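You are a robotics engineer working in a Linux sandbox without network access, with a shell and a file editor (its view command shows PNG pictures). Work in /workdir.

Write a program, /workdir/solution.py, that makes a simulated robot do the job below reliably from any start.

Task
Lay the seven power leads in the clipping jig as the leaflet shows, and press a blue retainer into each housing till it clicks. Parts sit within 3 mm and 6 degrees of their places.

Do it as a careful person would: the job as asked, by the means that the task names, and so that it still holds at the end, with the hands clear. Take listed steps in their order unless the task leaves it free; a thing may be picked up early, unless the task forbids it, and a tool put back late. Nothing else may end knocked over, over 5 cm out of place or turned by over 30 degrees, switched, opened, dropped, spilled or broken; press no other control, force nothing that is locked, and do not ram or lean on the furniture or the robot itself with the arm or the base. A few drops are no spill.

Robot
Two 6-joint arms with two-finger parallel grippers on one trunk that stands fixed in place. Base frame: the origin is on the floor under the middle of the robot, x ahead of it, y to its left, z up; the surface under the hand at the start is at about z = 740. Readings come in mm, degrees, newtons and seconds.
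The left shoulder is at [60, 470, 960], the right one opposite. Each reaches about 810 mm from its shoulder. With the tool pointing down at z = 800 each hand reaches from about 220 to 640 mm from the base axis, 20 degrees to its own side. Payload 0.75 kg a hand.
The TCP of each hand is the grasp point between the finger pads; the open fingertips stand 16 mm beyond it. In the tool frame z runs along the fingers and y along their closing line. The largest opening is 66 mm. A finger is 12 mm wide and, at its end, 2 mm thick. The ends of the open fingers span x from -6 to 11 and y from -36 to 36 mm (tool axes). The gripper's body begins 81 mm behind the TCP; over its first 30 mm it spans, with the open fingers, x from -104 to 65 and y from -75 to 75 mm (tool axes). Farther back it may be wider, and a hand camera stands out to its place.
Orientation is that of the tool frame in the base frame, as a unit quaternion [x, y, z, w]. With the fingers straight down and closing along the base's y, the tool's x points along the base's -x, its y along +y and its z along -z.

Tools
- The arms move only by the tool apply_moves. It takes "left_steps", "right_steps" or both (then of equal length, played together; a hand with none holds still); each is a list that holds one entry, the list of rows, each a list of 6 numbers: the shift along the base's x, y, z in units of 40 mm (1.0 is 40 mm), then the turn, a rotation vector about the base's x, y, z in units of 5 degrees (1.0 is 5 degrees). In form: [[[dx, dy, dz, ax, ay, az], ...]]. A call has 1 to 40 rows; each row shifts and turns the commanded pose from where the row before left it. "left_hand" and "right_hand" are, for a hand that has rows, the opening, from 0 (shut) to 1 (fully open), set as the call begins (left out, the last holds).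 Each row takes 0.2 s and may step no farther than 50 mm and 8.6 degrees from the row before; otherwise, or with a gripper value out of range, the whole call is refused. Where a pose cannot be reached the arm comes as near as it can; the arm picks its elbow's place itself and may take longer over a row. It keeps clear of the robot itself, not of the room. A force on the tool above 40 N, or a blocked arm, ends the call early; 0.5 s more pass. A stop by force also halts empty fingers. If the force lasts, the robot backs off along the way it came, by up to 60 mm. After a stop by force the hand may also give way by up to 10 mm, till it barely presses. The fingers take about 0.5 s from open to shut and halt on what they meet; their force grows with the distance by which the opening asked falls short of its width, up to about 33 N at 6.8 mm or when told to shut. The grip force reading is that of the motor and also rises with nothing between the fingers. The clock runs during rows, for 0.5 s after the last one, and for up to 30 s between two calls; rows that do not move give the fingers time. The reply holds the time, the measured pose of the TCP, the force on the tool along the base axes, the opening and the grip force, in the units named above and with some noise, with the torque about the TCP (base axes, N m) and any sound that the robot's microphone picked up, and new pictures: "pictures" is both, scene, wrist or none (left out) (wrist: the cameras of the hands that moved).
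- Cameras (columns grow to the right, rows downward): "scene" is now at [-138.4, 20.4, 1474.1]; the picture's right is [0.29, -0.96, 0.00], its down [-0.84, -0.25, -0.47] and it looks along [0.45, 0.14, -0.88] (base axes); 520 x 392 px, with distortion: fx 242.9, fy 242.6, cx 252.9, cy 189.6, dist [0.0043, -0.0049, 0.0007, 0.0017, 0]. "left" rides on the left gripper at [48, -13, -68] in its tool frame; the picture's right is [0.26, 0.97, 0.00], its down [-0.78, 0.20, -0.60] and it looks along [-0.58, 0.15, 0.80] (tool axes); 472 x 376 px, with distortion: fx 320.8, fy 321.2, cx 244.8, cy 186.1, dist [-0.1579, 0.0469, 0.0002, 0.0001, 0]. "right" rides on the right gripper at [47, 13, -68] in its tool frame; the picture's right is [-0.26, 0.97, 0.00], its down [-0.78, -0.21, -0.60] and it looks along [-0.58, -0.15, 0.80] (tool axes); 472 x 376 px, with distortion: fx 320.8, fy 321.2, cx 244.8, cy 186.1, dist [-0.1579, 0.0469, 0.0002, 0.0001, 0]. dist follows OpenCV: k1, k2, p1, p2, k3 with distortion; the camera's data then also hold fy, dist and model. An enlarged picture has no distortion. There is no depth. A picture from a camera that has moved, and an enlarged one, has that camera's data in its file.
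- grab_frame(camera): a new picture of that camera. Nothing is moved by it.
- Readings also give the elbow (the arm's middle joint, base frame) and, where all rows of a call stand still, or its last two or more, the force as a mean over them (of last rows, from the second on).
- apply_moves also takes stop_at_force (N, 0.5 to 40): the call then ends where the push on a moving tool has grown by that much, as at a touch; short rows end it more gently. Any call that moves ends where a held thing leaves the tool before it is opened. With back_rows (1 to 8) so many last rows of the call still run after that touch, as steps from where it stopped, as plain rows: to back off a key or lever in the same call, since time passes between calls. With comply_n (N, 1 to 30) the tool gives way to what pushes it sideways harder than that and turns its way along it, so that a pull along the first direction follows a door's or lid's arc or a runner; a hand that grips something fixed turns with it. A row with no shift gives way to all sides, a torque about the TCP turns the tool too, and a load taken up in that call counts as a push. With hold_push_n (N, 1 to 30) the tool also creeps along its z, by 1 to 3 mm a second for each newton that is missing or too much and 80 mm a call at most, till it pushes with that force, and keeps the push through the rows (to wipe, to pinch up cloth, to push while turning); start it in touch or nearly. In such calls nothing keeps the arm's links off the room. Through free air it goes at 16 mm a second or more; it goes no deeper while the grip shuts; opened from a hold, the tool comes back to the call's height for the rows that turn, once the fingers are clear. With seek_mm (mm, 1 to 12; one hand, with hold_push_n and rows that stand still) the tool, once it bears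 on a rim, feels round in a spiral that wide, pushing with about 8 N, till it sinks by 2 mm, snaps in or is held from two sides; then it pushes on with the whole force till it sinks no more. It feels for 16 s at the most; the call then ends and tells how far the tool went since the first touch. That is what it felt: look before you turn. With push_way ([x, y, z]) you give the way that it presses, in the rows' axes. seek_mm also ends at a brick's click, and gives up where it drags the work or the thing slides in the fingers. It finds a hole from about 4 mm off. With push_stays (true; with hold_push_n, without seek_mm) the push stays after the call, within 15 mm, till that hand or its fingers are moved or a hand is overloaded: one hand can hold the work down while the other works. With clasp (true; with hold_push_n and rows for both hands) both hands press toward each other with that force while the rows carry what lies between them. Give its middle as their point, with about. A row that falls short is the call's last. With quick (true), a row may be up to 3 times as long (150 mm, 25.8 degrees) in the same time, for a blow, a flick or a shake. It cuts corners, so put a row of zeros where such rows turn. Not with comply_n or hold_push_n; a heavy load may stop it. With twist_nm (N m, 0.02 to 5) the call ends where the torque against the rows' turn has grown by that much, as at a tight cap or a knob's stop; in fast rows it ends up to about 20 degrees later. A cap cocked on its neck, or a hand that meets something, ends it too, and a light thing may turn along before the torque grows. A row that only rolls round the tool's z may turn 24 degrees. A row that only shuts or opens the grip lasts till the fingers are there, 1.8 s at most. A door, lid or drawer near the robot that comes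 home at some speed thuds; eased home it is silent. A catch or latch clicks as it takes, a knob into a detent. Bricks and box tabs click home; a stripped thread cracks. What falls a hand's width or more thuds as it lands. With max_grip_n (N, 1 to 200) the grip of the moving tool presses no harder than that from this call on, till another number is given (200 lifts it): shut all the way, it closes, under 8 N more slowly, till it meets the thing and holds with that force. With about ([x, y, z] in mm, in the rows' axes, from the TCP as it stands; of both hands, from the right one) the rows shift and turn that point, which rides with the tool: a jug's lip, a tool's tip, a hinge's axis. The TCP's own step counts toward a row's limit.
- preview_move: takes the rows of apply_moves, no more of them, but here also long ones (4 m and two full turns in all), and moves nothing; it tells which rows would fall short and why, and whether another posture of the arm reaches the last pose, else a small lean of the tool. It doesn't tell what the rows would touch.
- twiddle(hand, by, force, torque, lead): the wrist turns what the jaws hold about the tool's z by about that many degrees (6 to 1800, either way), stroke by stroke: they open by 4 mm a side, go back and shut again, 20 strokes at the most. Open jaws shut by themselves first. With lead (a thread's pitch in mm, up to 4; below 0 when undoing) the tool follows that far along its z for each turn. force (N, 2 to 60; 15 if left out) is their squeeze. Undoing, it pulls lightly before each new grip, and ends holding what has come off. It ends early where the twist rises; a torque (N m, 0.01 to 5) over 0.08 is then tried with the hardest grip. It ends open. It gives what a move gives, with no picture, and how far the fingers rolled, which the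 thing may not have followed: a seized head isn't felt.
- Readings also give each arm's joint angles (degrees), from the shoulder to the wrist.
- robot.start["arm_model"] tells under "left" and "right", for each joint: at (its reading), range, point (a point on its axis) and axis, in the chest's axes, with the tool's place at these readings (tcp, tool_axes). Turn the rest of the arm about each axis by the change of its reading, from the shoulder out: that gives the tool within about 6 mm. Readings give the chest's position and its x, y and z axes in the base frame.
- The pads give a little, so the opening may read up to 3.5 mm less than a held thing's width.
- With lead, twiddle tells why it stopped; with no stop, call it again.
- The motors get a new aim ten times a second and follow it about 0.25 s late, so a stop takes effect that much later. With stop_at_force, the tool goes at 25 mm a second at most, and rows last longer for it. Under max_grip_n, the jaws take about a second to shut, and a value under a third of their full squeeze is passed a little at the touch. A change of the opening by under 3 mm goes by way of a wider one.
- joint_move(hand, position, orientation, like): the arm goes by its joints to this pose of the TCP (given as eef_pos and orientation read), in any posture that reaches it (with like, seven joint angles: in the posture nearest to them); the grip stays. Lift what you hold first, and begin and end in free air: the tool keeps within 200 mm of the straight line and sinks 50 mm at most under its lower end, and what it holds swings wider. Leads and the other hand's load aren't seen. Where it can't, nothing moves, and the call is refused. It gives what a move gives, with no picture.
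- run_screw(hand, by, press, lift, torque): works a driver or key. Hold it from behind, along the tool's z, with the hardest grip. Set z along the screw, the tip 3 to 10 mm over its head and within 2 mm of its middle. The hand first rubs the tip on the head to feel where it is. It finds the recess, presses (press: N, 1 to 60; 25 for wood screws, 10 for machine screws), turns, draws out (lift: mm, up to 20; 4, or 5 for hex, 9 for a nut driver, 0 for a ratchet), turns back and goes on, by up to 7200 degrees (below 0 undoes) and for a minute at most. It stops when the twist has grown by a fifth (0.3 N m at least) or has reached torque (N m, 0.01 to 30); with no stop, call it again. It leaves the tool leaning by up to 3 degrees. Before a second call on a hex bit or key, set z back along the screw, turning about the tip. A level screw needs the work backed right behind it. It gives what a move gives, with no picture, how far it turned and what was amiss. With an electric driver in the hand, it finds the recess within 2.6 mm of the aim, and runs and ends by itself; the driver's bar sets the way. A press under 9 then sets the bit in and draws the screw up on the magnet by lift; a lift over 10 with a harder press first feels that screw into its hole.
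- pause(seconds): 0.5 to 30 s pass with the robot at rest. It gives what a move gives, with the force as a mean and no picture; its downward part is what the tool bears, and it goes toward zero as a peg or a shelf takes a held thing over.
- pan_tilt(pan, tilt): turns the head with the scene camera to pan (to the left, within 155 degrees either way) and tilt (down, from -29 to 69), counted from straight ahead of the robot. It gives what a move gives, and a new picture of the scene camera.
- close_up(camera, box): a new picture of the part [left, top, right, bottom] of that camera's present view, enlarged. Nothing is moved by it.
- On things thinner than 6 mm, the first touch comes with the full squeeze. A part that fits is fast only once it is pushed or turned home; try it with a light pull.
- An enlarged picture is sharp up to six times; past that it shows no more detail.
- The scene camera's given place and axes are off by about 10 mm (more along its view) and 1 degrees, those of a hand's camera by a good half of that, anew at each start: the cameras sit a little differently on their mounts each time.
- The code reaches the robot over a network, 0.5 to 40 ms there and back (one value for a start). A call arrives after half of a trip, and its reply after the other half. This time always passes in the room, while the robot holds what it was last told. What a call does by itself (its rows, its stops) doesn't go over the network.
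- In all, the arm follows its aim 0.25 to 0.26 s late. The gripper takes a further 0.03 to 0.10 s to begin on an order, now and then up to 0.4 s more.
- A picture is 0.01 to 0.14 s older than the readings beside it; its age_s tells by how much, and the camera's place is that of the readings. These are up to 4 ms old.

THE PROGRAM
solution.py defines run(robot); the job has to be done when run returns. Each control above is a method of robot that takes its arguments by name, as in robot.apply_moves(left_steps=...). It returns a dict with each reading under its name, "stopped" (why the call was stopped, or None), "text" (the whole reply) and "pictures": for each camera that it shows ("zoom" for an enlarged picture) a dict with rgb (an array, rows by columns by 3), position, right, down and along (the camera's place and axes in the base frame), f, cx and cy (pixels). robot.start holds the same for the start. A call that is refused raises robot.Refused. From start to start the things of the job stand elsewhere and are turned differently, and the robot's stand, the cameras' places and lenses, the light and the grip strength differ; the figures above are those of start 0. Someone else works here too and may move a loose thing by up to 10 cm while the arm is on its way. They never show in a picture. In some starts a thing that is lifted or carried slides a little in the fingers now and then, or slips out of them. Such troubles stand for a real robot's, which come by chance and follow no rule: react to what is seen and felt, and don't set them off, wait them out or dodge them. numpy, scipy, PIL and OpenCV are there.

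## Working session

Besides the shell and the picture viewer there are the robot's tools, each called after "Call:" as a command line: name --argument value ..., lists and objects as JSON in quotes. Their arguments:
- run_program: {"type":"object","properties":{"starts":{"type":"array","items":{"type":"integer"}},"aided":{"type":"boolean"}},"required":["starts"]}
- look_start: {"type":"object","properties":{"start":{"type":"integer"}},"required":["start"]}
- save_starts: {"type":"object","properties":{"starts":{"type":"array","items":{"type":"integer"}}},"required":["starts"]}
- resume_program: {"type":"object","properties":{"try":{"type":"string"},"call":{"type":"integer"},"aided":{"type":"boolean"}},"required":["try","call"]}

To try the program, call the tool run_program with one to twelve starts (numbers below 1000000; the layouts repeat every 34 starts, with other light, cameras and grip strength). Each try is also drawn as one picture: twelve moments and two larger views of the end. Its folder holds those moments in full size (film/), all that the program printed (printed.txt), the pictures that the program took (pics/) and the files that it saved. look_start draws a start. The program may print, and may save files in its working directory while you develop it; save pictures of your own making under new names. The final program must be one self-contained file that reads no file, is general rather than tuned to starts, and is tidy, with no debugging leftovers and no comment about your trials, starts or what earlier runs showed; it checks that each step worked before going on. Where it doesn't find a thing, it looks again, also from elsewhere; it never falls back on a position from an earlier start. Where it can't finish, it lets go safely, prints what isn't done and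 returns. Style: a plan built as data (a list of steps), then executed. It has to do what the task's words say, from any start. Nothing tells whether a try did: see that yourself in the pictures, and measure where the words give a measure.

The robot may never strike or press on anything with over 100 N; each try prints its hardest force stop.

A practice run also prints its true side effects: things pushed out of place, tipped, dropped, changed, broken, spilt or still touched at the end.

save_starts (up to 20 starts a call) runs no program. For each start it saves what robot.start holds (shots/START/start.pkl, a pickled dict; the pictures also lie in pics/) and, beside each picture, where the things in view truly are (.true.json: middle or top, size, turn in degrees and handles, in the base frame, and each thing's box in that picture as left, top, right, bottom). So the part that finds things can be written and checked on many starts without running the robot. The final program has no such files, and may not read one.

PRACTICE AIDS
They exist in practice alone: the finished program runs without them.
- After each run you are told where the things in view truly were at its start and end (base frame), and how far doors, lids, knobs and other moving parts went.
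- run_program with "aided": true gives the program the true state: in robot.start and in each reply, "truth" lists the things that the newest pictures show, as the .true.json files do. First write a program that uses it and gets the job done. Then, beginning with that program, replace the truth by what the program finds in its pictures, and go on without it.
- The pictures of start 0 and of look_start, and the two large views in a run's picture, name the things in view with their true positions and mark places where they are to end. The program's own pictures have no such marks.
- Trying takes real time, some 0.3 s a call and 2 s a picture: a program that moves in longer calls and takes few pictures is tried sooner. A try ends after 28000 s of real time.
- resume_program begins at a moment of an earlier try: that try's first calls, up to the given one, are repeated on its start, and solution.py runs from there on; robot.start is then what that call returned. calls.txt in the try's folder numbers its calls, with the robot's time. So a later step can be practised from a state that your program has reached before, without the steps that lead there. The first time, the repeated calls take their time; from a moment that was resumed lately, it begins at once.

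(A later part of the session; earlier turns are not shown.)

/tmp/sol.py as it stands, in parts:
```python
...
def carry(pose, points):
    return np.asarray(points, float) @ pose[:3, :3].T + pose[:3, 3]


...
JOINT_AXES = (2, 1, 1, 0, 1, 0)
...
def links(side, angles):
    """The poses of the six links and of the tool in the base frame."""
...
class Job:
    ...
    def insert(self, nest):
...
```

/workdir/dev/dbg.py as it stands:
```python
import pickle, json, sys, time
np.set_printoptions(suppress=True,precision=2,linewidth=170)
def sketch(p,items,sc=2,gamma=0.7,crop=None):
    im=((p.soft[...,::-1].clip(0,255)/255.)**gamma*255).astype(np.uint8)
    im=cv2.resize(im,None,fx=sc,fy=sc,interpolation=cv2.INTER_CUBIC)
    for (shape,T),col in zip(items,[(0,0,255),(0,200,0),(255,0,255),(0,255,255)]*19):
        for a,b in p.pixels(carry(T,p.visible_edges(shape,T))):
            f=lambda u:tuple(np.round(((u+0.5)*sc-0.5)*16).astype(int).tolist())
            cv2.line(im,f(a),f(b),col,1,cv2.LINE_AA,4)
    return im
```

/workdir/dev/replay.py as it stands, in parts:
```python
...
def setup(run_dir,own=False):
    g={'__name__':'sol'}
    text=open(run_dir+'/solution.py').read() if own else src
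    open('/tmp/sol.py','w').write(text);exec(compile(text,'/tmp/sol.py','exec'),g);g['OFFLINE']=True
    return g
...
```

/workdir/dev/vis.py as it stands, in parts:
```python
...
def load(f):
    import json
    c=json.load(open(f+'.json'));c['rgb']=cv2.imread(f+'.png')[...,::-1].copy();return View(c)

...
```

```bash
cd /workdir; cat > dev/lagfit.py <<'E'
import sys,pickle,numpy as np
sys.path.insert(0,'/workdir/dev')
import replay
g=replay.setup('',False);globals().update(g)
def levers(side,q):
    P=links(side,q);w=carry(P[5],(100,0,0))
    return np.array([np.cross(w-P[j][:3,3],(0,0,-1))@P[j][:3,JOINT_AXES[j]] for j in range(6)])
def rob(A,y,s):
    w=np.ones(len(y))
    for i in range(20):
        c=np.linalg.lstsq(A*w[:,None],y*w,rcond=None)[0];r=y-A@c;w=1/np.sqrt(1+(r/s)**2)
    return c,1.48*np.median(np.abs(r))
for run in sys.argv[1:]:
  for side in('left','right'):
    mv=[m for m in pickle.load(open(f'runs/{run}/moves.pkl','rb')) if m[0]==side and m[1]<330 and m[9] in('glide','approach','pick','let_go')]
    if len(mv)<25: continue
    print(run,side,len(mv),'max q1 %.1f aim %.1f'%(max(m[6][1] for m in mv),max(m[7][1] for m in mv)))
    L=np.array([levers(side,m[6]) for m in mv]);Y=np.array([m[6]-m[7] for m in mv]);S=np.array([m[5]*2-1 for m in mv]);D=np.array([abs(m[6]-m[2]) for m in mv])
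    o=[]
    for j in range(6):
        k=(S[:,j]>=-1)&(D[:,j]>0.3);s=S[k,j];l=(L[k,j]-[0,500,270,0,0,0][j])/100
        A=np.c_[s*0+1,s,l,l*s] if j in(1,2) else np.c_[s*0+1,s,l] if j in(3,4) else np.c_[s*0+1,s]
        c,sd=rob(A,Y[k,j],0.15);o.append('j%d %s %.2f'%(j,c.round(2),sd))
    print('  ',' | '.join(o))
    start,log=pickle.load(open(f'runs/{run}/log.pkl','rb'))
    byclock={r['clock']:r for n,k,r in log if n=='apply_moves' and not isinstance(r,str)}
    tau=[]
    for m in mv:
        r=byclock[m[1]];P=links(side,m[6]);F=np.array(r[side+'_force']);M=np.array(r[side+'_torque'])*1000
        tau.append([(np.cross(P[6][:3,3]-P[j][:3,3],F)+M)@P[j][:3,JOINT_AXES[j]]/1000 for j in range(6)])
    tau=np.array(tau)
    print('   Nm/deg',[rob(np.c_[Y[:,j],L[:,j]/100,np.ones(len(Y))],tau[:,j],0.3)[0].round(2).tolist() for j in range(6)])
E
python3 dev/lagfit.py 016_start13 016_start6 016_start5 016_start0; awk '$1>=183 && $1<=204' runs/016_start6/printed.txt | cut -c1-150 | head -24
```

```text
016_start13 left 39 max q1 45.8 aim 45.0
   j0 [-0.03  0.12] 0.10 | j1 [1.23 0.88 0.29 0.14] 0.09 | j2 [0.33 0.48 0.17 0.04] 0.14 | j3 [-1.06 -0.01 -3.55] 0.26 | j4 [0.09 0.18 0.55] 0.19 | j5 [0.04 0.13] 0.36
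   Nm/deg [[-0.38, 0.0, 0.07], [1.59, 0.19, -1.48], [3.33, -0.53, 0.32], [0.03, 0.94, 0.09], [-0.4, -0.45, 0.04], [-0.01, 0.0, -0.01]]
016_start13 right 65 max q1 66.5 aim 65.6
   j0 [0.01 0.11] 0.07 | j1 [1.23 0.85 0.26 0.13] 0.14 | j2 [ 0.27  0.36 -0.03  0.14] 0.27 | j3 [0.15 0.08 0.11] 0.20 | j4 [0.07 0.11 0.58] 0.22 | j5 [-0.06  0.12] 0.24
   Nm/deg [[-2.03, 0.0, -0.11], [1.31, 0.12, -1.26], [3.09, -0.16, -0.51], [-0.04, 0.36, -0.03], [0.16, 1.54, 0.12], [-0.01, 0.0, 0.0]]
016_start6 left 37 max q1 51.2 aim 50.7
   j0 [0.01 0.16] 0.04 | j1 [1.25 0.91 0.25 0.13] 0.08 | j2 [0.31 0.43 0.06 0.17] 0.18 | j3 [-0.42  0.06 -0.95] 0.35 | j4 [-0.01  0.17  0.68] 0.24 | j5 [0.25 0.2 ] 0.36
   Nm/deg [[0.29, 0.0, 0.13], [1.29, 0.07, -0.82], [2.79, 0.05, -0.64], [0.0, 0.52, 0.01], [-1.73, 2.1, 0.17], [-0.02, 0.0, 0.02]]
016_start6 right 84 max q1 70.5 aim 71.4
   j0 [-0.    0.14] 0.05 | j1 [1.23 0.85 0.22 0.1 ] 0.10 | j2 [0.4  0.43 0.17 0.03] 0.22 | j3 [-0.04  0.1   0.78] 0.20 | j4 [-0.04  0.19  0.31] 0.23 | j5 [-0.13  0.25] 0.28
   Nm/deg [[-0.8, 0.0, 0.02], [0.28, 0.85, -4.63], [3.43, -0.48, 0.02], [-0.1, 0.34, 0.0], [0.41, -0.42, 0.05], [-0.01, -0.0, 0.01]]
016_start5 left 83 max q1 64.7 aim 64.3
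   j0 [0.03 0.16] 0.09 | j1 [1.18 0.82 0.21 0.1 ] 0.14 | j2 [0.37 0.39 0.11 0.07] 0.21 | j3 [0.09 0.04 0.99] 0.29 | j4 [-0.01  0.1   0.58] 0.21 | j5 [0.03 0.11] 0.38
   Nm/deg [[-0.54, 0.0, 0.11], [0.93, 0.18, -1.27], [3.25, -0.6, 0.6], [0.04, 0.17, -0.05], [-0.88, -0.01, 0.7], [-0.02, 0.0, -0.0]]
016_start5 right 44 max q1 66.8 aim 66.0
   j0 [0.02 0.15] 0.13 | j1 [1.26 0.84 0.21 0.11] 0.10 | j2 [ 0.32  0.47 -0.15  0.06] 0.25 | j3 [0.06 0.06 0.34] 0.22 | j4 [0.05 0.25 0.34] 0.23 | j5 [-0.11  0.07] 0.30
   Nm/deg [[-1.22, 0.0, -0.06], [0.83, 0.23, -1.92], [2.43, 0.21, -1.2], [-0.15, 0.37, 0.03], [0.38, -1.62, -0.24], [-0.02, 0.0, -0.0]]
016_start0 left 91 max q1 62.6 aim 62.2
   j0 [-0.03  0.15] 0.08 | j1 [1.22 0.87 0.27 0.13] 0.16 | j2 [ 0.35  0.4  -0.01 -0.01] 0.26 | j3 [0.03 0.15 1.08] 0.24 | j4 [0.01 0.16 0.43] 0.20 | j5 [0.05 0.06] 0.24
   Nm/deg [[-0.02, 0.0, -0.0], [0.47, 0.39, -2.05], [2.67, -0.45, 0.06], [-0.01, 0.3, -0.01], [-0.22, 0.3, -0.13], [-0.03, 0.0, 0.0]]
016_start0 right 39 max q1 68.2 aim 67.8
   j0 [0.01 0.1 ] 0.04 | j1 [1.19 0.91 0.23 0.08] 0.18 | j2 [ 0.41  0.28  0.43 -0.14] 0.41 | j3 [-0.42  0.15  0.93] 0.19 | j4 [0.08 0.15 0.16] 0.26 | j5 [0.14 0.2 ] 0.37
   Nm/deg [[4.54, 0.0, -0.72], [0.83, 0.97, -6.11], [2.21, -0.39, 0.09], [0.1, 0.04, 0.06], [-0.21, -0.95, 0.01], [-0.05, 0.0, 0.01]]
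 184.5   mv r tip [-39.4  -1.7  32.5] err [-0.61 -0.61 -2.09] F [ -8. -15.   4.] w 21.1 held [-47.1  -1.2  18.5   2.5   0.    1.2]
 184.5    fit#58 call 150 jig sup 0.90/459 d [-1.01  1.    0.52  0.08 -0.09  0.23] chi 0.9
 184.5    fit#59 call 150 hou sup 0.89/76 d [-0.95  0.22  0.22  0.3  -0.24  0.13] chi 0.5
 186.6   mv r tip [-31.9  -2.   25.9] err [-0.12 -0.78 -0.43] F [ -9. -14.   4.] w 21.1 held [-40.6  -1.2  12.1   3.   -0.1   1.1]
 187.6   mv r tip [-29.1  -1.   25.1] err [-0.7   0.22  1.71] F [ -8. -12.   5.] w 21.1 held [-37.7  -0.2  11.2   3.2  -0.2   1.5]
 188.3   mv r tip [-29.   -1.1  23.2] err [-0.64  0.2  -0.17] F [2. 6. 0.] w 20.8 held [-37.8  -0.2   9.4   3.4   0.2   1.6]
 189.2   !! right hand out of reach, approached as far as the arm can row 2 (row 2: joint 2 at its end (1 is at the shoulder); short by 4.0 mm and 0.0
 189.2   mv r tip [-28.8  -1.2  23. ] err [-0.71  0.1  10.19] F [-3. -4.  4.] w 20.8 held [-37.5  -0.4   9.3   3.1  -0.1   1.7]
 190.6   mv r tip [-29.2  -2.   21.1] err [-1.13 -0.75  8.22] F [-1.  0.  1.] w 20.8 held [-38.   -1.    7.3   3.7   0.3   1.2]
 191.3   mv r tip [-34.   -0.7  19.3] err [-5.7   0.51 -4.05] F [ 1.  1. -2.] w 21.1 held [-43.   -0.2   5.6   2.4   0.7   1.9]
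 192.2   mv r tip [-33.6  -1.   19.2] err [-5.2   0.22 -4.11] F [ 8. 15. -4.] w 20.8 held [-42.4  -0.3   5.5   2.8   0.6   1.7]
 193.2   mv r tip [-33.4  -0.8  19.3] err [-5.01  0.44 -4.06] F [-4. -4. -1.] w 21.1 held [-42.2  -0.2   5.6   2.6   0.5   1.8]
 194.1   mv r tip [-32.6  -0.9  19.9] err [-4.27  0.33 -3.41] F [ 0.  3. -1.] w 20.8 held [-41.5  -0.4   6.2   2.5   0.5   2.1]
 195.0   mv r tip [-30.   -2.3  21.7] err [-1.64 -1.04 -1.69] F [-6. -7.  1.] w 20.8 held [-38.7  -1.6   7.9   2.8   0.1   1.5]
 195.8   mv r tip [-28.6  -2.7  24.1] err [-0.28 -1.45  0.78] F [ -7. -10.   3.] w 20.8 held [-37.4  -1.9  10.4   2.9   0.2   1.3]
 197.1   mv r tip [-28.9   1.   20.5] err [-0.85  2.23  7.65] F [0. 7. 2.] w 20.8 held [-37.6   1.9   6.7   3.9  -0.3   1.9]
 198.0   mv r tip [-28.7  -1.8  22.1] err [-0.34 -0.59 -1.26] F [ -8. -12.   2.] w 20.8 held [-37.4  -1.2   8.3   2.6   0.1   1.7]
 199.3   mv r tip [-28.9   1.8  20.7] err [-0.85  3.04  7.89] F [1. 9. 3.] w 20.8 held [-37.6   2.7   6.9   4.   -0.3   2. ]
 203.3   mv r tip [-48.9 -11.3  50.7] err [ 5.3  -5.29  4.11] F [ 8. 14. -6.] w 35.9
```

```bash
cd /workdir/dev; wc -l src/*.py; cat src/1_geometry.py src/2_pictures.py
```

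```text
  187 src/1_geometry.py
  142 src/2_pictures.py
  151 src/3_finding.py
  294 src/4_arm.py
   87 src/5_ways.py
  429 src/6_job.py
 1290 total
"""Lays seven power leads in the clipping jig and presses a retainer into each housing.

Lengths are in millimetres, angles in degrees, poses are 4 x 4 matrices. Places are kept in
the jig's frame: its origin lies on the plate, at the foot of the stop bar, in the middle
nest; x points away from the robot and z up.
"""
from contextlib import suppress
from dataclasses import dataclass
from itertools import product

import cv2
import numpy as np
from scipy.optimize import linear_sum_assignment
from scipy.spatial import ConvexHull
from scipy.spatial.transform import Rotation


class Setback(Exception):
    """A step went wrong in a way that a fresh attempt may cure."""


# ---------------------------------------------------------------- rigid motions

def frame(rotation=np.eye(3), place=(0, 0, 0)):
    pose = np.eye(4)
    pose[:3, :3], pose[:3, 3] = rotation, place
    return pose


def shift(x=0, y=0, z=0):
    return frame(place=(x, y, z))


def turn(axis, angle):
    i, j = {"x": (1, 2), "y": (2, 0), "z": (0, 1)}[axis]
    cos, sin = np.cos(np.radians(angle)), np.sin(np.radians(angle))
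    pose = np.eye(4)
    pose[i, i], pose[i, j], pose[j, i], pose[j, j] = cos, -sin, sin, cos
    return pose


def inverse(pose):
    return frame(pose[:3, :3].T, -pose[:3, :3].T @ pose[:3, 3])


def carry(pose, points):
    return np.asarray(points, float) @ pose[:3, :3].T + pose[:3, 3]


def motion(change):
    """The pose for a shift and a rotation vector."""
    return frame(Rotation.from_rotvec(change[3:], degrees=True).as_matrix(), change[:3])


def difference(start, end):
    """The shift and the rotation vector that lead from start to end, in the axes of start."""
    pose = inverse(start) @ end
    return np.r_[pose[:3, 3], Rotation.from_matrix(pose[:3, :3]).as_rotvec(degrees=True)]


def heading(pose):
    return np.degrees(np.arctan2(pose[1, 0], pose[0, 0]))


def distance(first, second):
    return np.linalg.norm(first[:3, 3] - second[:3, 3])


def slopes(function, at):
    """The Jacobian of a vector function."""
    middle = function(at)
    return np.stack([(function(at + step) - middle) / 0.01 for step in np.eye(len(at)) * 0.01], 1)


def spread(*deviations):
    """The covariance of independent errors."""
    return np.diag(np.square(np.array(deviations, float)))


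# ---------------------------------------------------------------- shapes

class Shape:
    """A union of convex parts, with its sharp edges cut into short pieces."""

    def __init__(self, parts, piece=3.0):
        self.parts = [np.asarray(part, float) for part in parts]
        faces = [np.unique(ConvexHull(part).equations.round(6) + 0.0, axis=0) for part in self.parts]
        most = max(map(len, faces))
        self.faces = np.array([np.resize(planes, (most, 4)) for planes in faces])
        corners = np.vstack(self.parts)
        self.middle = (corners.min(0) + corners.max(0)) / 2
        edges = []
        for part, planes in zip(self.parts, faces):
            on = np.abs(part @ planes[:, :3].T + planes[:, 3]) < 1e-3
            for i, j in zip(*np.triu_indices(len(part), 1)):
                length = np.linalg.norm(part[i] - part[j])
                if (on[i] & on[j]).sum() >= 2 and length > 1.4:
                    count = max(1, round(length / (piece if length < 100 else 3 * piece)))
                    edges += pieces(part[i], part[j], count, 0.4 / length, 1 - 0.4 / length)
        self.edges = self.sharp(np.array(edges))

    def sharp(self, edges):
        """Drops the edges that are doubled, buried or lie within a flat face."""
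        middles, along = edges.mean(1), edges[:, 1] - edges[:, 0]
        first = np.cross(along, (0.31, 0.52, 0.79))
        first, second = (v / np.linalg.norm(v, axis=1)[:, None] for v in (first, np.cross(along, first)))
        filled = sum(self.contains(middles + 0.03 * (np.cos(a) * first + np.sin(a) * second))
                     for a in np.arange(72) * np.pi / 36)
        single = np.isin(np.arange(len(edges)), np.unique(middles.round(2), axis=0, return_index=True)[1])
        return edges[single & (np.abs(filled - 36) > 2) & (filled < 70)]

    def contains(self, points, margin=0.0):
        return (self.faces[..., :3] @ points.T + self.faces[..., 3:] < margin).all(1).any(0)

    def hides(self, points, eye, margin=-0.02):
        outside = self.faces[..., :3] @ points.T + self.faces[..., 3:] - margin
        rate = self.faces[..., :3] @ (eye - points).T
        crossing = -outside / np.where(rate == 0, 1e-9, rate)
        enters = np.where(rate < 0, crossing, 0).max(1).clip(0)
        leaves = np.where(rate >= 0, crossing, 1).min(1).clip(None, 1)
        return (leaves > enters).any(0)


def pieces(start, end, count, first, last):
    points = start + np.linspace(first, last, count + 1)[:, None] * (end - start)
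    return list(zip(points[:-1], points[1:]))


def block(x, y, z):
    return np.array(list(product(x, y, z)), float)


def jig_shape():
    parts = [block((0, 7.3), (-136.9, 136.9), (0, 14.5)), block(PLATE_X, PLATE_Y, (TABLE, 0))]
    rail = ((11.35, 0), (16, 0), (16, 7.33), (13.15, 7.33), (11.35, 4.83))
    hook = ((-37, 0), (-41, 0), (-41, 4.3), (-38.6, 4.3), (-37, 2.22))
    for nest, side in product(NESTS, (-1, 1)):
        middle = nest * NEST_PITCH
        parts.append([(x, middle + side * y, z) for x in (-37, 0) for y, z in rail])
        parts.append([(x, middle + side * y, z) for y in (8.6, 16) for x, z in hook])
    return Shape(parts)


def housing_shape():
    """The origin is the middle of the rear face's lower edge; x points to the nose."""
    return Shape([block((0, 14), (-11, 11), (0, 5.7)), block((0, 14), (-11, 11), (14.9, 16.6)),
                  block((0, 14), (-11, -8.5), (5.7, 14.9)), block((0, 14), (8.5, 11), (5.7, 14.9)),
                  block((14, 36), (-10, 10), (0, 16.6)), block((6.5, 11.6), (-4.75, 4.75), (16.6, 20.3)),
                  block((11.6, 31.7), (-3.3, 3.3), (16.6, 18.7))])


def retainer_shape():
    """The origin lies under the middle of the body's front face; x points along the prongs."""
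    prongs = [np.vstack([block((0, 10.7), (a, b), (0, 8)), block((12,), (a + 1, b - 1), (1, 7))])
              for a, b in ((-8, -4.6), (-1.55, 1.55), (4.6, 8))]
    return Shape([block((-9, 0), (-10, 10), (0.1, 7.9))] + prongs, piece=2.5)


def finger_shape(side):
    """One finger in the tool's axes, with its pad at y = 0; its edges are those of its outline."""
    corners = np.array([(4.84, 0, 16), (-4.84, 0, 16), (4.84, 1.46, 16), (-4.84, 1.46, 16), (-30.6, 7, -56),
                        (-30.6, 33, -56), (19.4, 33, -56), (30.6, 7, -56)]) * (1, side, 1) - (0, 0.26 * side, 0)
    shape = Shape([corners], piece=30)
    shape.edges = np.array(pieces(corners[0], corners[1], 4, 0.1, 0.9) + pieces(corners[1], corners[4], 9, 0.025, 0.5)
                           + pieces(corners[2], corners[6], 7, 0.025, 0.375))
    return shape


NESTS, NEST_PITCH = range(-3, 4), 40
PLATE_X, PLATE_Y = (-169.7, 8), (-140.3, 140.3)
TABLE, REST = -6.0, 4.0             # heights of the table and of the retainers' rest
TABLE_IN_BASE = 740
JIG, HOUSING, RETAINER = jig_shape(), housing_shape(), retainer_shape()
FINGERS = {side: finger_shape(side) for side in (-1, 1)}
TIP, TIP_HALF_WIDTH = 16, 4.84      # the fingertips' place along the tool's z, and their extent along its x
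FULL_OPENING = 66
SEATED = shift(z=6.3)               # a retainer that is home, in its housing's frame


def nest_pose(nest):
    return shift(-36.5, nest * NEST_PITCH)


def ground(x, y):
    on_plate = PLATE_X[0] < x < PLATE_X[1] and PLATE_Y[0] < y < PLATE_Y[1]
    return 0.0 if on_plate else TABLE


# ---------------------------------------------------------------- fitting shapes to pictures

class Picture:
    """A camera's picture. `pose` is the camera's pose in the jig's frame, once that is known."""

    def __init__(self, data):
        self.soft = cv2.GaussianBlur(data["rgb"].astype(np.float32), (0, 0), 0.7)
        self.size = np.array(self.soft.shape[1::-1])
        self.focal = np.array([data["f"], data.get("fy", data["f"])])
        self.centre = np.array([data["cx"], data["cy"]])
        self.distortion = data.get("dist", (0, 0, 0, 0, 0))
        axes = Rotation.from_matrix(np.array([data["right"], data["down"], data["along"]]).T)
        self.pose = frame(axes.as_matrix(), data["position"])
        self.screens = []           # (shape, pose in the camera's frame) of what stands in the line of sight

    def pixels(self, points):
        depth = np.maximum(points[..., 2], 1e-3)
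        x, y = points[..., 0] / depth, points[..., 1] / depth
        k1, k2, p1, p2, k3 = self.distortion
        r2 = np.minimum(x * x + y * y, 3)
        gain = 1 + r2 * (k1 + r2 * (k2 + r2 * k3))
        bent = [x * gain + 2 * p1 * x * y + p2 * (r2 + 2 * x * x), y * gain + p1 * (r2 + 2 * y * y) + 2 * p2 * x * y]
        return np.stack(bent, -1) * self.focal + self.centre

    def holds(self, pixels, margin=3):
        return ((pixels > margin) & (pixels < self.size - 1 - margin)).all(-1)

    def shows(self, points, screens):
        """Which points, given in the camera's frame, are in the picture and behind none of the screens."""
        seen = self.holds(self.pixels(points)) & (points[:, 2] > 10)
        for shape, pose in screens:
            back = inverse(pose)
            seen[seen] = ~shape.hides(carry(back, points[seen]), back[:3, 3], 0.6)
        return seen

    def is_blue(self, point):
        red, green, blue = cv2.getRectSubPix(self.soft, (3, 3), tuple(self.pixels(point).tolist())).mean((0, 1))
        return blue > 1.25 * green and blue > 1.4 * red

    def visible_edges(self, shape, pose):
        screens = [(other, at) for other, at in self.screens if other is not shape or distance(at, pose) > 12]
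        ends = self.pixels(carry(pose, shape.edges))
        edges = shape.edges[np.linalg.norm(ends[:, 1] - ends[:, 0], axis=1) > 1.5]
        for end in (0, 1):
            edges = edges[self.shows(carry(pose, edges[:, end]), screens)]
            edges = edges[~shape.hides(edges[:, end], inverse(pose)[:3, 3])]
        return edges

    def match(self, ends, reach):
        """For edges given in pixels: their normals, the way to the best contrast in reach, and its weight."""
        along = ends[:, 1] - ends[:, 0]
        normals = along[:, ::-1] * (-1, 1) / np.linalg.norm(along, axis=1)[:, None]
        offsets = np.arange(-reach - 1, reach + 1.01, 0.5)
        points = (ends[:, 0, None, None] + np.linspace(0.05, 0.95, 7)[:, None, None] * along[:, None, None]
                  + offsets[:, None] * normals[:, None, None]).reshape(-1, len(offsets), 2).astype(np.float32)
        colours = cv2.remap(self.soft, points, None, cv2.INTER_LINEAR, borderMode=cv2.BORDER_REPLICATE)
        colours = colours.reshape(len(ends), 7, -1, 3).mean(1)
        contrast = np.linalg.norm(colours[:, 2:] - colours[:, :-2], axis=2) / (colours.mean((1, 2))[:, None] + 30)
        before, here, after, offsets = contrast[:, :-2], contrast[:, 1:-1], contrast[:, 2:], offsets[2:-2]
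        weights = np.where((here >= before) & (here > after) & (here > 0.012), here / (here + 0.05), 0)
        best = np.arange(len(ends)), (weights * np.exp(-(offsets / reach) ** 2)).argmax(1)
        bend = np.minimum(before[best] - 2 * here[best] + after[best], -1e-9)
        ways = offsets[best[1]] + 0.25 * (before[best] - after[best]) / bend
        return normals, np.where(weights[best] > 0, ways, 0), weights[best]

    def direction_maps(self, blur):
        """For twelve directions, how much edge of that direction lies near each pixel."""
        image = cv2.GaussianBlur(self.soft, (0, 0), 0.6 + blur / 8)
        gx, gy = cv2.Sobel(image, cv2.CV_32F, 1, 0) / 8, cv2.Sobel(image, cv2.CV_32F, 0, 1) / 8
        xx, xy, yy = (gx * gx).sum(2), (gx * gy).sum(2), (gy * gy).sum(2)
        contrast = np.sqrt(xx + yy) / (cv2.GaussianBlur(image.mean(2), (0, 0), 6) + 30)
        strength, direction = contrast / (contrast + 0.03), 0.5 * np.arctan2(2 * xy, xx - yy)
        maps = [strength * np.square(np.square(np.square(np.cos(direction - k * np.pi / 12)))) for k in range(12)]
        return np.array([cv2.GaussianBlur(cv2.dilate(m, disc(blur)), (0, 0), blur / 2) for m in maps])


def disc(diameter):
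    return cv2.getStructuringElement(cv2.MORPH_ELLIPSE, (diameter | 1, diameter | 1))


def search(picture, shape, prior, doubt, blurs):
    """The pose near the prior, in the camera's frame, at which the shape's edges best meet the picture's."""
    edges = picture.visible_edges(shape, prior)
    if len(edges) < 6:
        return prior
    edges = edges[np.linspace(0, len(edges) - 1, min(len(edges), 160)).astype(int)]
    along = np.diff(picture.pixels(carry(prior, edges)), axis=1)[:, 0]
    directions = np.rint(np.arctan2(along[:, 0], -along[:, 1]) * 12 / np.pi).astype(int) % 12
    random, count = np.random.default_rng(0), 2500
    scale = np.linalg.cholesky(doubt).T
    swarm = np.vstack([np.zeros(6), random.normal(size=(2 * count, 6))])
    for blur in blurs:
        maps = picture.direction_maps(blur)
        blank = maps.mean()
        for _ in range(3):
            changes = swarm @ scale
            rotations = prior[:3, :3] @ Rotation.from_rotvec(changes[:, 3:], degrees=True).as_matrix()
            points = edges.mean(1) @ rotations.transpose(0, 2, 1) + carry(prior, changes[:, :3])[:, None]
            pixels = np.rint(picture.pixels(points.astype(np.float32))).astype(int)
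            inside = picture.holds(pixels, 0)
            pixels *= inside[..., None]
            scores = np.where(inside, maps[directions, pixels[..., 1], pixels[..., 0]], blank).mean(1)
            elite = swarm[np.argsort(0.002 * np.square(swarm).sum(1) - scores)[:count // 50]]
            a, b, c = elite[random.integers(len(elite), size=(3, count))]
            swarm = np.vstack([elite, a + random.uniform(0, 0.8, (count, 1)) * (b - c)
                               + random.normal(size=(count, 6)) * 0.01 * blur])
    return prior @ motion(swarm[0] @ scale)


@dataclass
class Fit:
    pose: np.ndarray        # in the camera's frame
    change: np.ndarray      # from the prior to that pose
    doubt: np.ndarray       # its covariance
    support: float          # the share of the visible edges that the picture bears out
    edges: int

    def holds(self, least):
        return self.support >= least and self.edges >= 15


def fit(picture, shape, prior, doubt, blurs=(), reaches=(5, 3, 2, 2)):
    """Fits a shape to the picture's edges; prior and doubt tell where it is expected in the camera's frame."""
    pose = search(picture, shape, prior, doubt, blurs) if blurs else prior
    certainty = np.linalg.inv(doubt)
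    for reach in reaches:
        edges = picture.visible_edges(shape, pose)
        if len(edges) < 6:
            return Fit(prior, np.zeros(6), doubt, 0.0, 0)
        normals, ways, weights = picture.match(picture.pixels(carry(pose, edges)), reach)
        jacobian = slopes(lambda c: (picture.pixels(carry(pose @ motion(c), edges.mean(1))) * normals).sum(1),
                          np.zeros(6))
        pull, step = certainty @ difference(prior, pose), np.zeros(6)
        for share in (0.8, 0.55, 0.4, 0.3, 0.28, 0.28):
            trust = weights / (1 + np.square((ways - jacobian @ step) / max(0.6, share * reach))) ** 2
            covariance = np.linalg.inv(jacobian.T @ (jacobian * trust[:, None]) + certainty)
            step = covariance @ (jacobian.T @ (trust * ways) - pull)
        pose = pose @ motion(step)
    support = np.mean((weights > 0) & (np.abs(ways - jacobian @ step) < 1.2))
    return Fit(pose, difference(prior, pose), covariance, support, len(edges))
```

```bash
cd /workdir/dev; cat src/3_finding.py
```

```text
# ---------------------------------------------------------------- finding loose things by colour and outline

class Overhead:
    """A picture redrawn on the plate's plane, a cell to the millimetre; rows run along x, columns along y."""

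    def __init__(self, picture, x, y):
        self.corner = np.array([x[0], y[0]], float).round()
        self.eye = picture.pose[:3, 3]
        rows, columns = np.mgrid[:int(x[1] - x[0]), :int(y[1] - y[0])]
        points = np.stack([rows + self.corner[0], columns + self.corner[1], 0 * rows], -1)
        points = carry(inverse(picture.pose), points)
        self.rgb = cv2.remap(picture.soft, picture.pixels(points).astype(np.float32), None, cv2.INTER_LINEAR)
        self.seen = picture.shows(points.reshape(-1, 3), picture.screens[:2]).reshape(rows.shape)
        self.level = np.median(self.rgb.min(2)[self.seen]) if self.seen.any() else 255.0
        red, green, blue = self.rgb.transpose(2, 0, 1)
        yellow = green - blue - np.abs(red - green)
        self.wires = cv2.dilate(cv2.morphologyEx(yellow, cv2.MORPH_TOPHAT, disc(9)), disc(3))

    def cells(self, points):
        """The row and column at which points appear."""
        along = points - self.eye
        return self.eye[:2] - along[..., :2] * self.eye[2] / np.minimum(along[..., 2:], -1) - self.corner

    def point(self, cell, height):
        """The point of the given height that appears in a cell."""
        return self.eye + (np.r_[cell + self.corner, 0] - self.eye) * (1 - height / self.eye[2])

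    def white(self):
        return (self.rgb.min(2) - min(1.42 * self.level, (self.level + 255) / 2)) / (0.15 * self.level + 3)

    def blue(self):
        red, green, blue = self.rgb.transpose(2, 0, 1)
        return (np.minimum(blue - green, 0.55 * (blue - red)) - 12 - 0.3 * self.level) / 8

    def outline_match(self, evidence, shape, pose, slack):
        """How well the shape's outline fits the evidence within the slack, and the pose moved to the best place."""
        corners = [self.cells(carry(pose, part)) for part in shape.parts]
        low = np.floor(np.vstack(corners).min(0)) - 4
        size = (np.vstack(corners).max(0) + 5 - low).astype(int)
        if size.max() > 200:
            return 0.0, pose
        inside = np.zeros(size * 2, np.uint8)
        for part in corners:
            cv2.fillConvexPoly(inside, cv2.convexHull(((part - low)[:, ::-1] * 32 + 8).astype(np.int32)), 255, shift=4)
        inside = cv2.resize(inside, None, fx=0.5, fy=0.5, interpolation=cv2.INTER_AREA).astype(np.float32) / 255
        template = 2 * inside - cv2.dilate(inside, disc(7))
        window = cv2.warpAffine(evidence, np.float32([[1, 0, slack - low[1]], [0, 1, slack - low[0]]]),
                                (size[1] + 2 * slack, size[0] + 2 * slack), flags=cv2.INTER_NEAREST)
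        scores = cv2.matchTemplate(window, template, cv2.TM_CCORR) / np.abs(template).sum()
        offset = np.array(np.unravel_index(scores.argmax(), scores.shape)) - slack
        middle = carry(pose, shape.middle)
        return scores.max(), frame(place=self.point(self.cells(middle) + offset, middle[2]) - middle) @ pose

    def wire_match(self, pose):
        """How clearly a yellow wire leaves a housing of this pose, from 0 to 1."""
        lengths, bends = np.meshgrid(np.arange(4, 40, 3), np.linspace(-0.2, 0.2, 9))
        points = carry(pose, np.stack([-lengths, 4.5 + bends * lengths, 3 + 0 * lengths], -1))
        cells = self.cells(points)[..., ::-1].astype(np.float32)
        return (cv2.remap(self.wires, cells, None, cv2.INTER_LINEAR) / (0.3 * self.level + 15)).clip(0, 1).mean(1).max()


def sightings(overhead, kind):
    """The poses of all the things of a kind that an overhead view shows, the clearest first."""
    evidence = (kind.colour(overhead).clip(-1, 1) * overhead.seen).astype(np.float32)
    solid = cv2.morphologyEx(evidence, cv2.MORPH_OPEN, disc(kind.thinnest)).clip(0)
    blobs = cv2.GaussianBlur(solid, (0, 0), 6) - cv2.GaussianBlur(solid, (0, 0), 20)
    peaks = np.argwhere((blobs == cv2.dilate(blobs, np.ones((25, 25)))) & (blobs > 0.25))

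    def rated(pose, slack):
        score, pose = overhead.outline_match(evidence, kind.shape, pose, slack)
        return score - (0.4 * (1 - overhead.wire_match(pose)) if kind.wired else 0), pose

    found = []
    for cell in sorted(peaks, key=lambda cell: -blobs[tuple(cell)])[:30]:
        middle = overhead.point(cell, kind.heights(*(cell + overhead.corner))[-1] + kind.shape.middle[2])
        guesses = [rated(shift(*middle) @ turn("z", yaw) @ shift(*-kind.shape.middle), 10)
                   for yaw in range(-180, 180, 15)]
        _, pose = max(guesses, key=lambda guess: guess[0] + 0.02 * guess[1][0, 0])
        centred = shift(*carry(pose, kind.shape.middle))
        found.append(max((rated(centred @ turn("z", yaw) @ inverse(centred) @ pose, 3) for yaw in range(-10, 11, 2)),
                         key=lambda guess: guess[0]))
    kept = []
    for score, pose in sorted(found, key=lambda guess: -guess[0]):
        if score > 0.5 and all(kind.apart(pose, other) > 17 for _, other in kept):
            kept.append((score, pose))
    return kept


@dataclass(eq=False)
class Kind:
    name: str
    shape: Shape
    colour: callable
    thinnest: int           # anything of its colour that is thinner than this is not part of it
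    wired: bool
    width: float            # between the faces that are gripped
    grip_x: tuple           # the stretch of those faces that the fingertips may cover
    grip_z: float           # how low the fingertips go
    pitches: tuple          # the tool's forward leans that suit it, the best first

    def heights(self, x, y):
        """The heights at which it may lie there, the likeliest last."""
        return (ground(x, y),) if self.wired or ground(x, y) == 0 else (TABLE, REST)

    def apart(self, first, second):
        return np.linalg.norm((carry(first, self.shape.middle) - carry(second, self.shape.middle))[:2])


LEAD = Kind("lead", HOUSING, Overhead.white, 5, True, 22, (2.5, 11.5), 10.0, (25, 30, 20, 35, 40, 45, 50, 55))
CLIP = Kind("retainer", RETAINER, Overhead.blue, 1, False, 20, (-10.5, -1.8), 1.3, (30, 25, 35, 40, 45, 50, 55))


def stitch(tiles):
    """Joins enlarged pictures that one camera took from one place."""
    focal = tiles[0]["f"]
    boxes = np.array([(np.array([(0, 0), tile["rgb"].shape[1::-1]]) - (tile["cx"], tile["cy"])) * focal / tile["f"]
                      for tile in tiles])
    centre, size = -boxes.min((0, 1)), np.ptp(boxes, axis=(0, 1)).astype(int)
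    total = np.zeros((size[1], size[0], 4), np.float32)
    for tile, box in zip(tiles, boxes):
        warp = np.c_[np.eye(2) * focal / tile["f"], box[0] + centre]
        total += cv2.warpAffine(np.dstack([tile["rgb"], np.ones(tile["rgb"].shape[:2])]).astype(np.float32), warp, size)
    return Picture(dict(tiles[0], rgb=total[..., :3] / np.maximum(total[..., 3:], 1e-3), cx=centre[0], cy=centre[1]))


def camera_doubt(pose, shifts, turns):
    """The covariance of a pose in a camera's frame that comes of the doubt about the camera's own pose."""
    jacobian = slopes(lambda change: difference(pose, motion(change) @ pose), np.zeros(6))
    return jacobian @ spread(*[shifts] * 3, *[turns] * 3) @ jacobian.T


def locate_jig(picture):
    """From a scene picture in the base frame: the jig's pose in that frame and the camera's in the jig's."""
    stated, plate_height = picture.pose, TABLE_IN_BASE - TABLE
    picture.pose = shift(z=-plate_height) @ stated
    overhead = Overhead(picture, (200, 800), (-400, 550))
    brightness = overhead.rgb.max(2)
    dark = (overhead.seen & (brightness > 5) & (brightness < 0.7 * np.median(brightness[overhead.seen])))
    dark, size = dark.astype(np.float32), np.array([np.ptp(PLATE_Y), np.ptp(PLATE_X)], int)
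    fill = 2 * cv2.boxFilter(dark, -1, size, normalize=False) - cv2.boxFilter(dark, -1, size + 40, normalize=False)
    x, y = np.unravel_index(fill.argmax(), fill.shape) + overhead.corner
    guess = shift(x - np.mean(PLATE_X), y, plate_height)
    prior, own = inverse(stated) @ guess, spread(25, 25, 1, 0.05, 0.05, 2)
    found = fit(picture, JIG, prior, spread(6, 6, 0, 0, 0, 2) + camera_doubt(prior, 8, 0.4), blurs=(15, 9, 5, 2))
    found = fit(picture, JIG, found.pose, own + camera_doubt(prior, 15, 1), reaches=(3, 2, 2))
    if found.support < 0.5:
        raise Setback("the jig is not to be seen")
    change = own @ np.linalg.solve(own + camera_doubt(prior, 10, 0.8), difference(prior, found.pose))
    return guess @ motion(change), inverse(found.pose)
```

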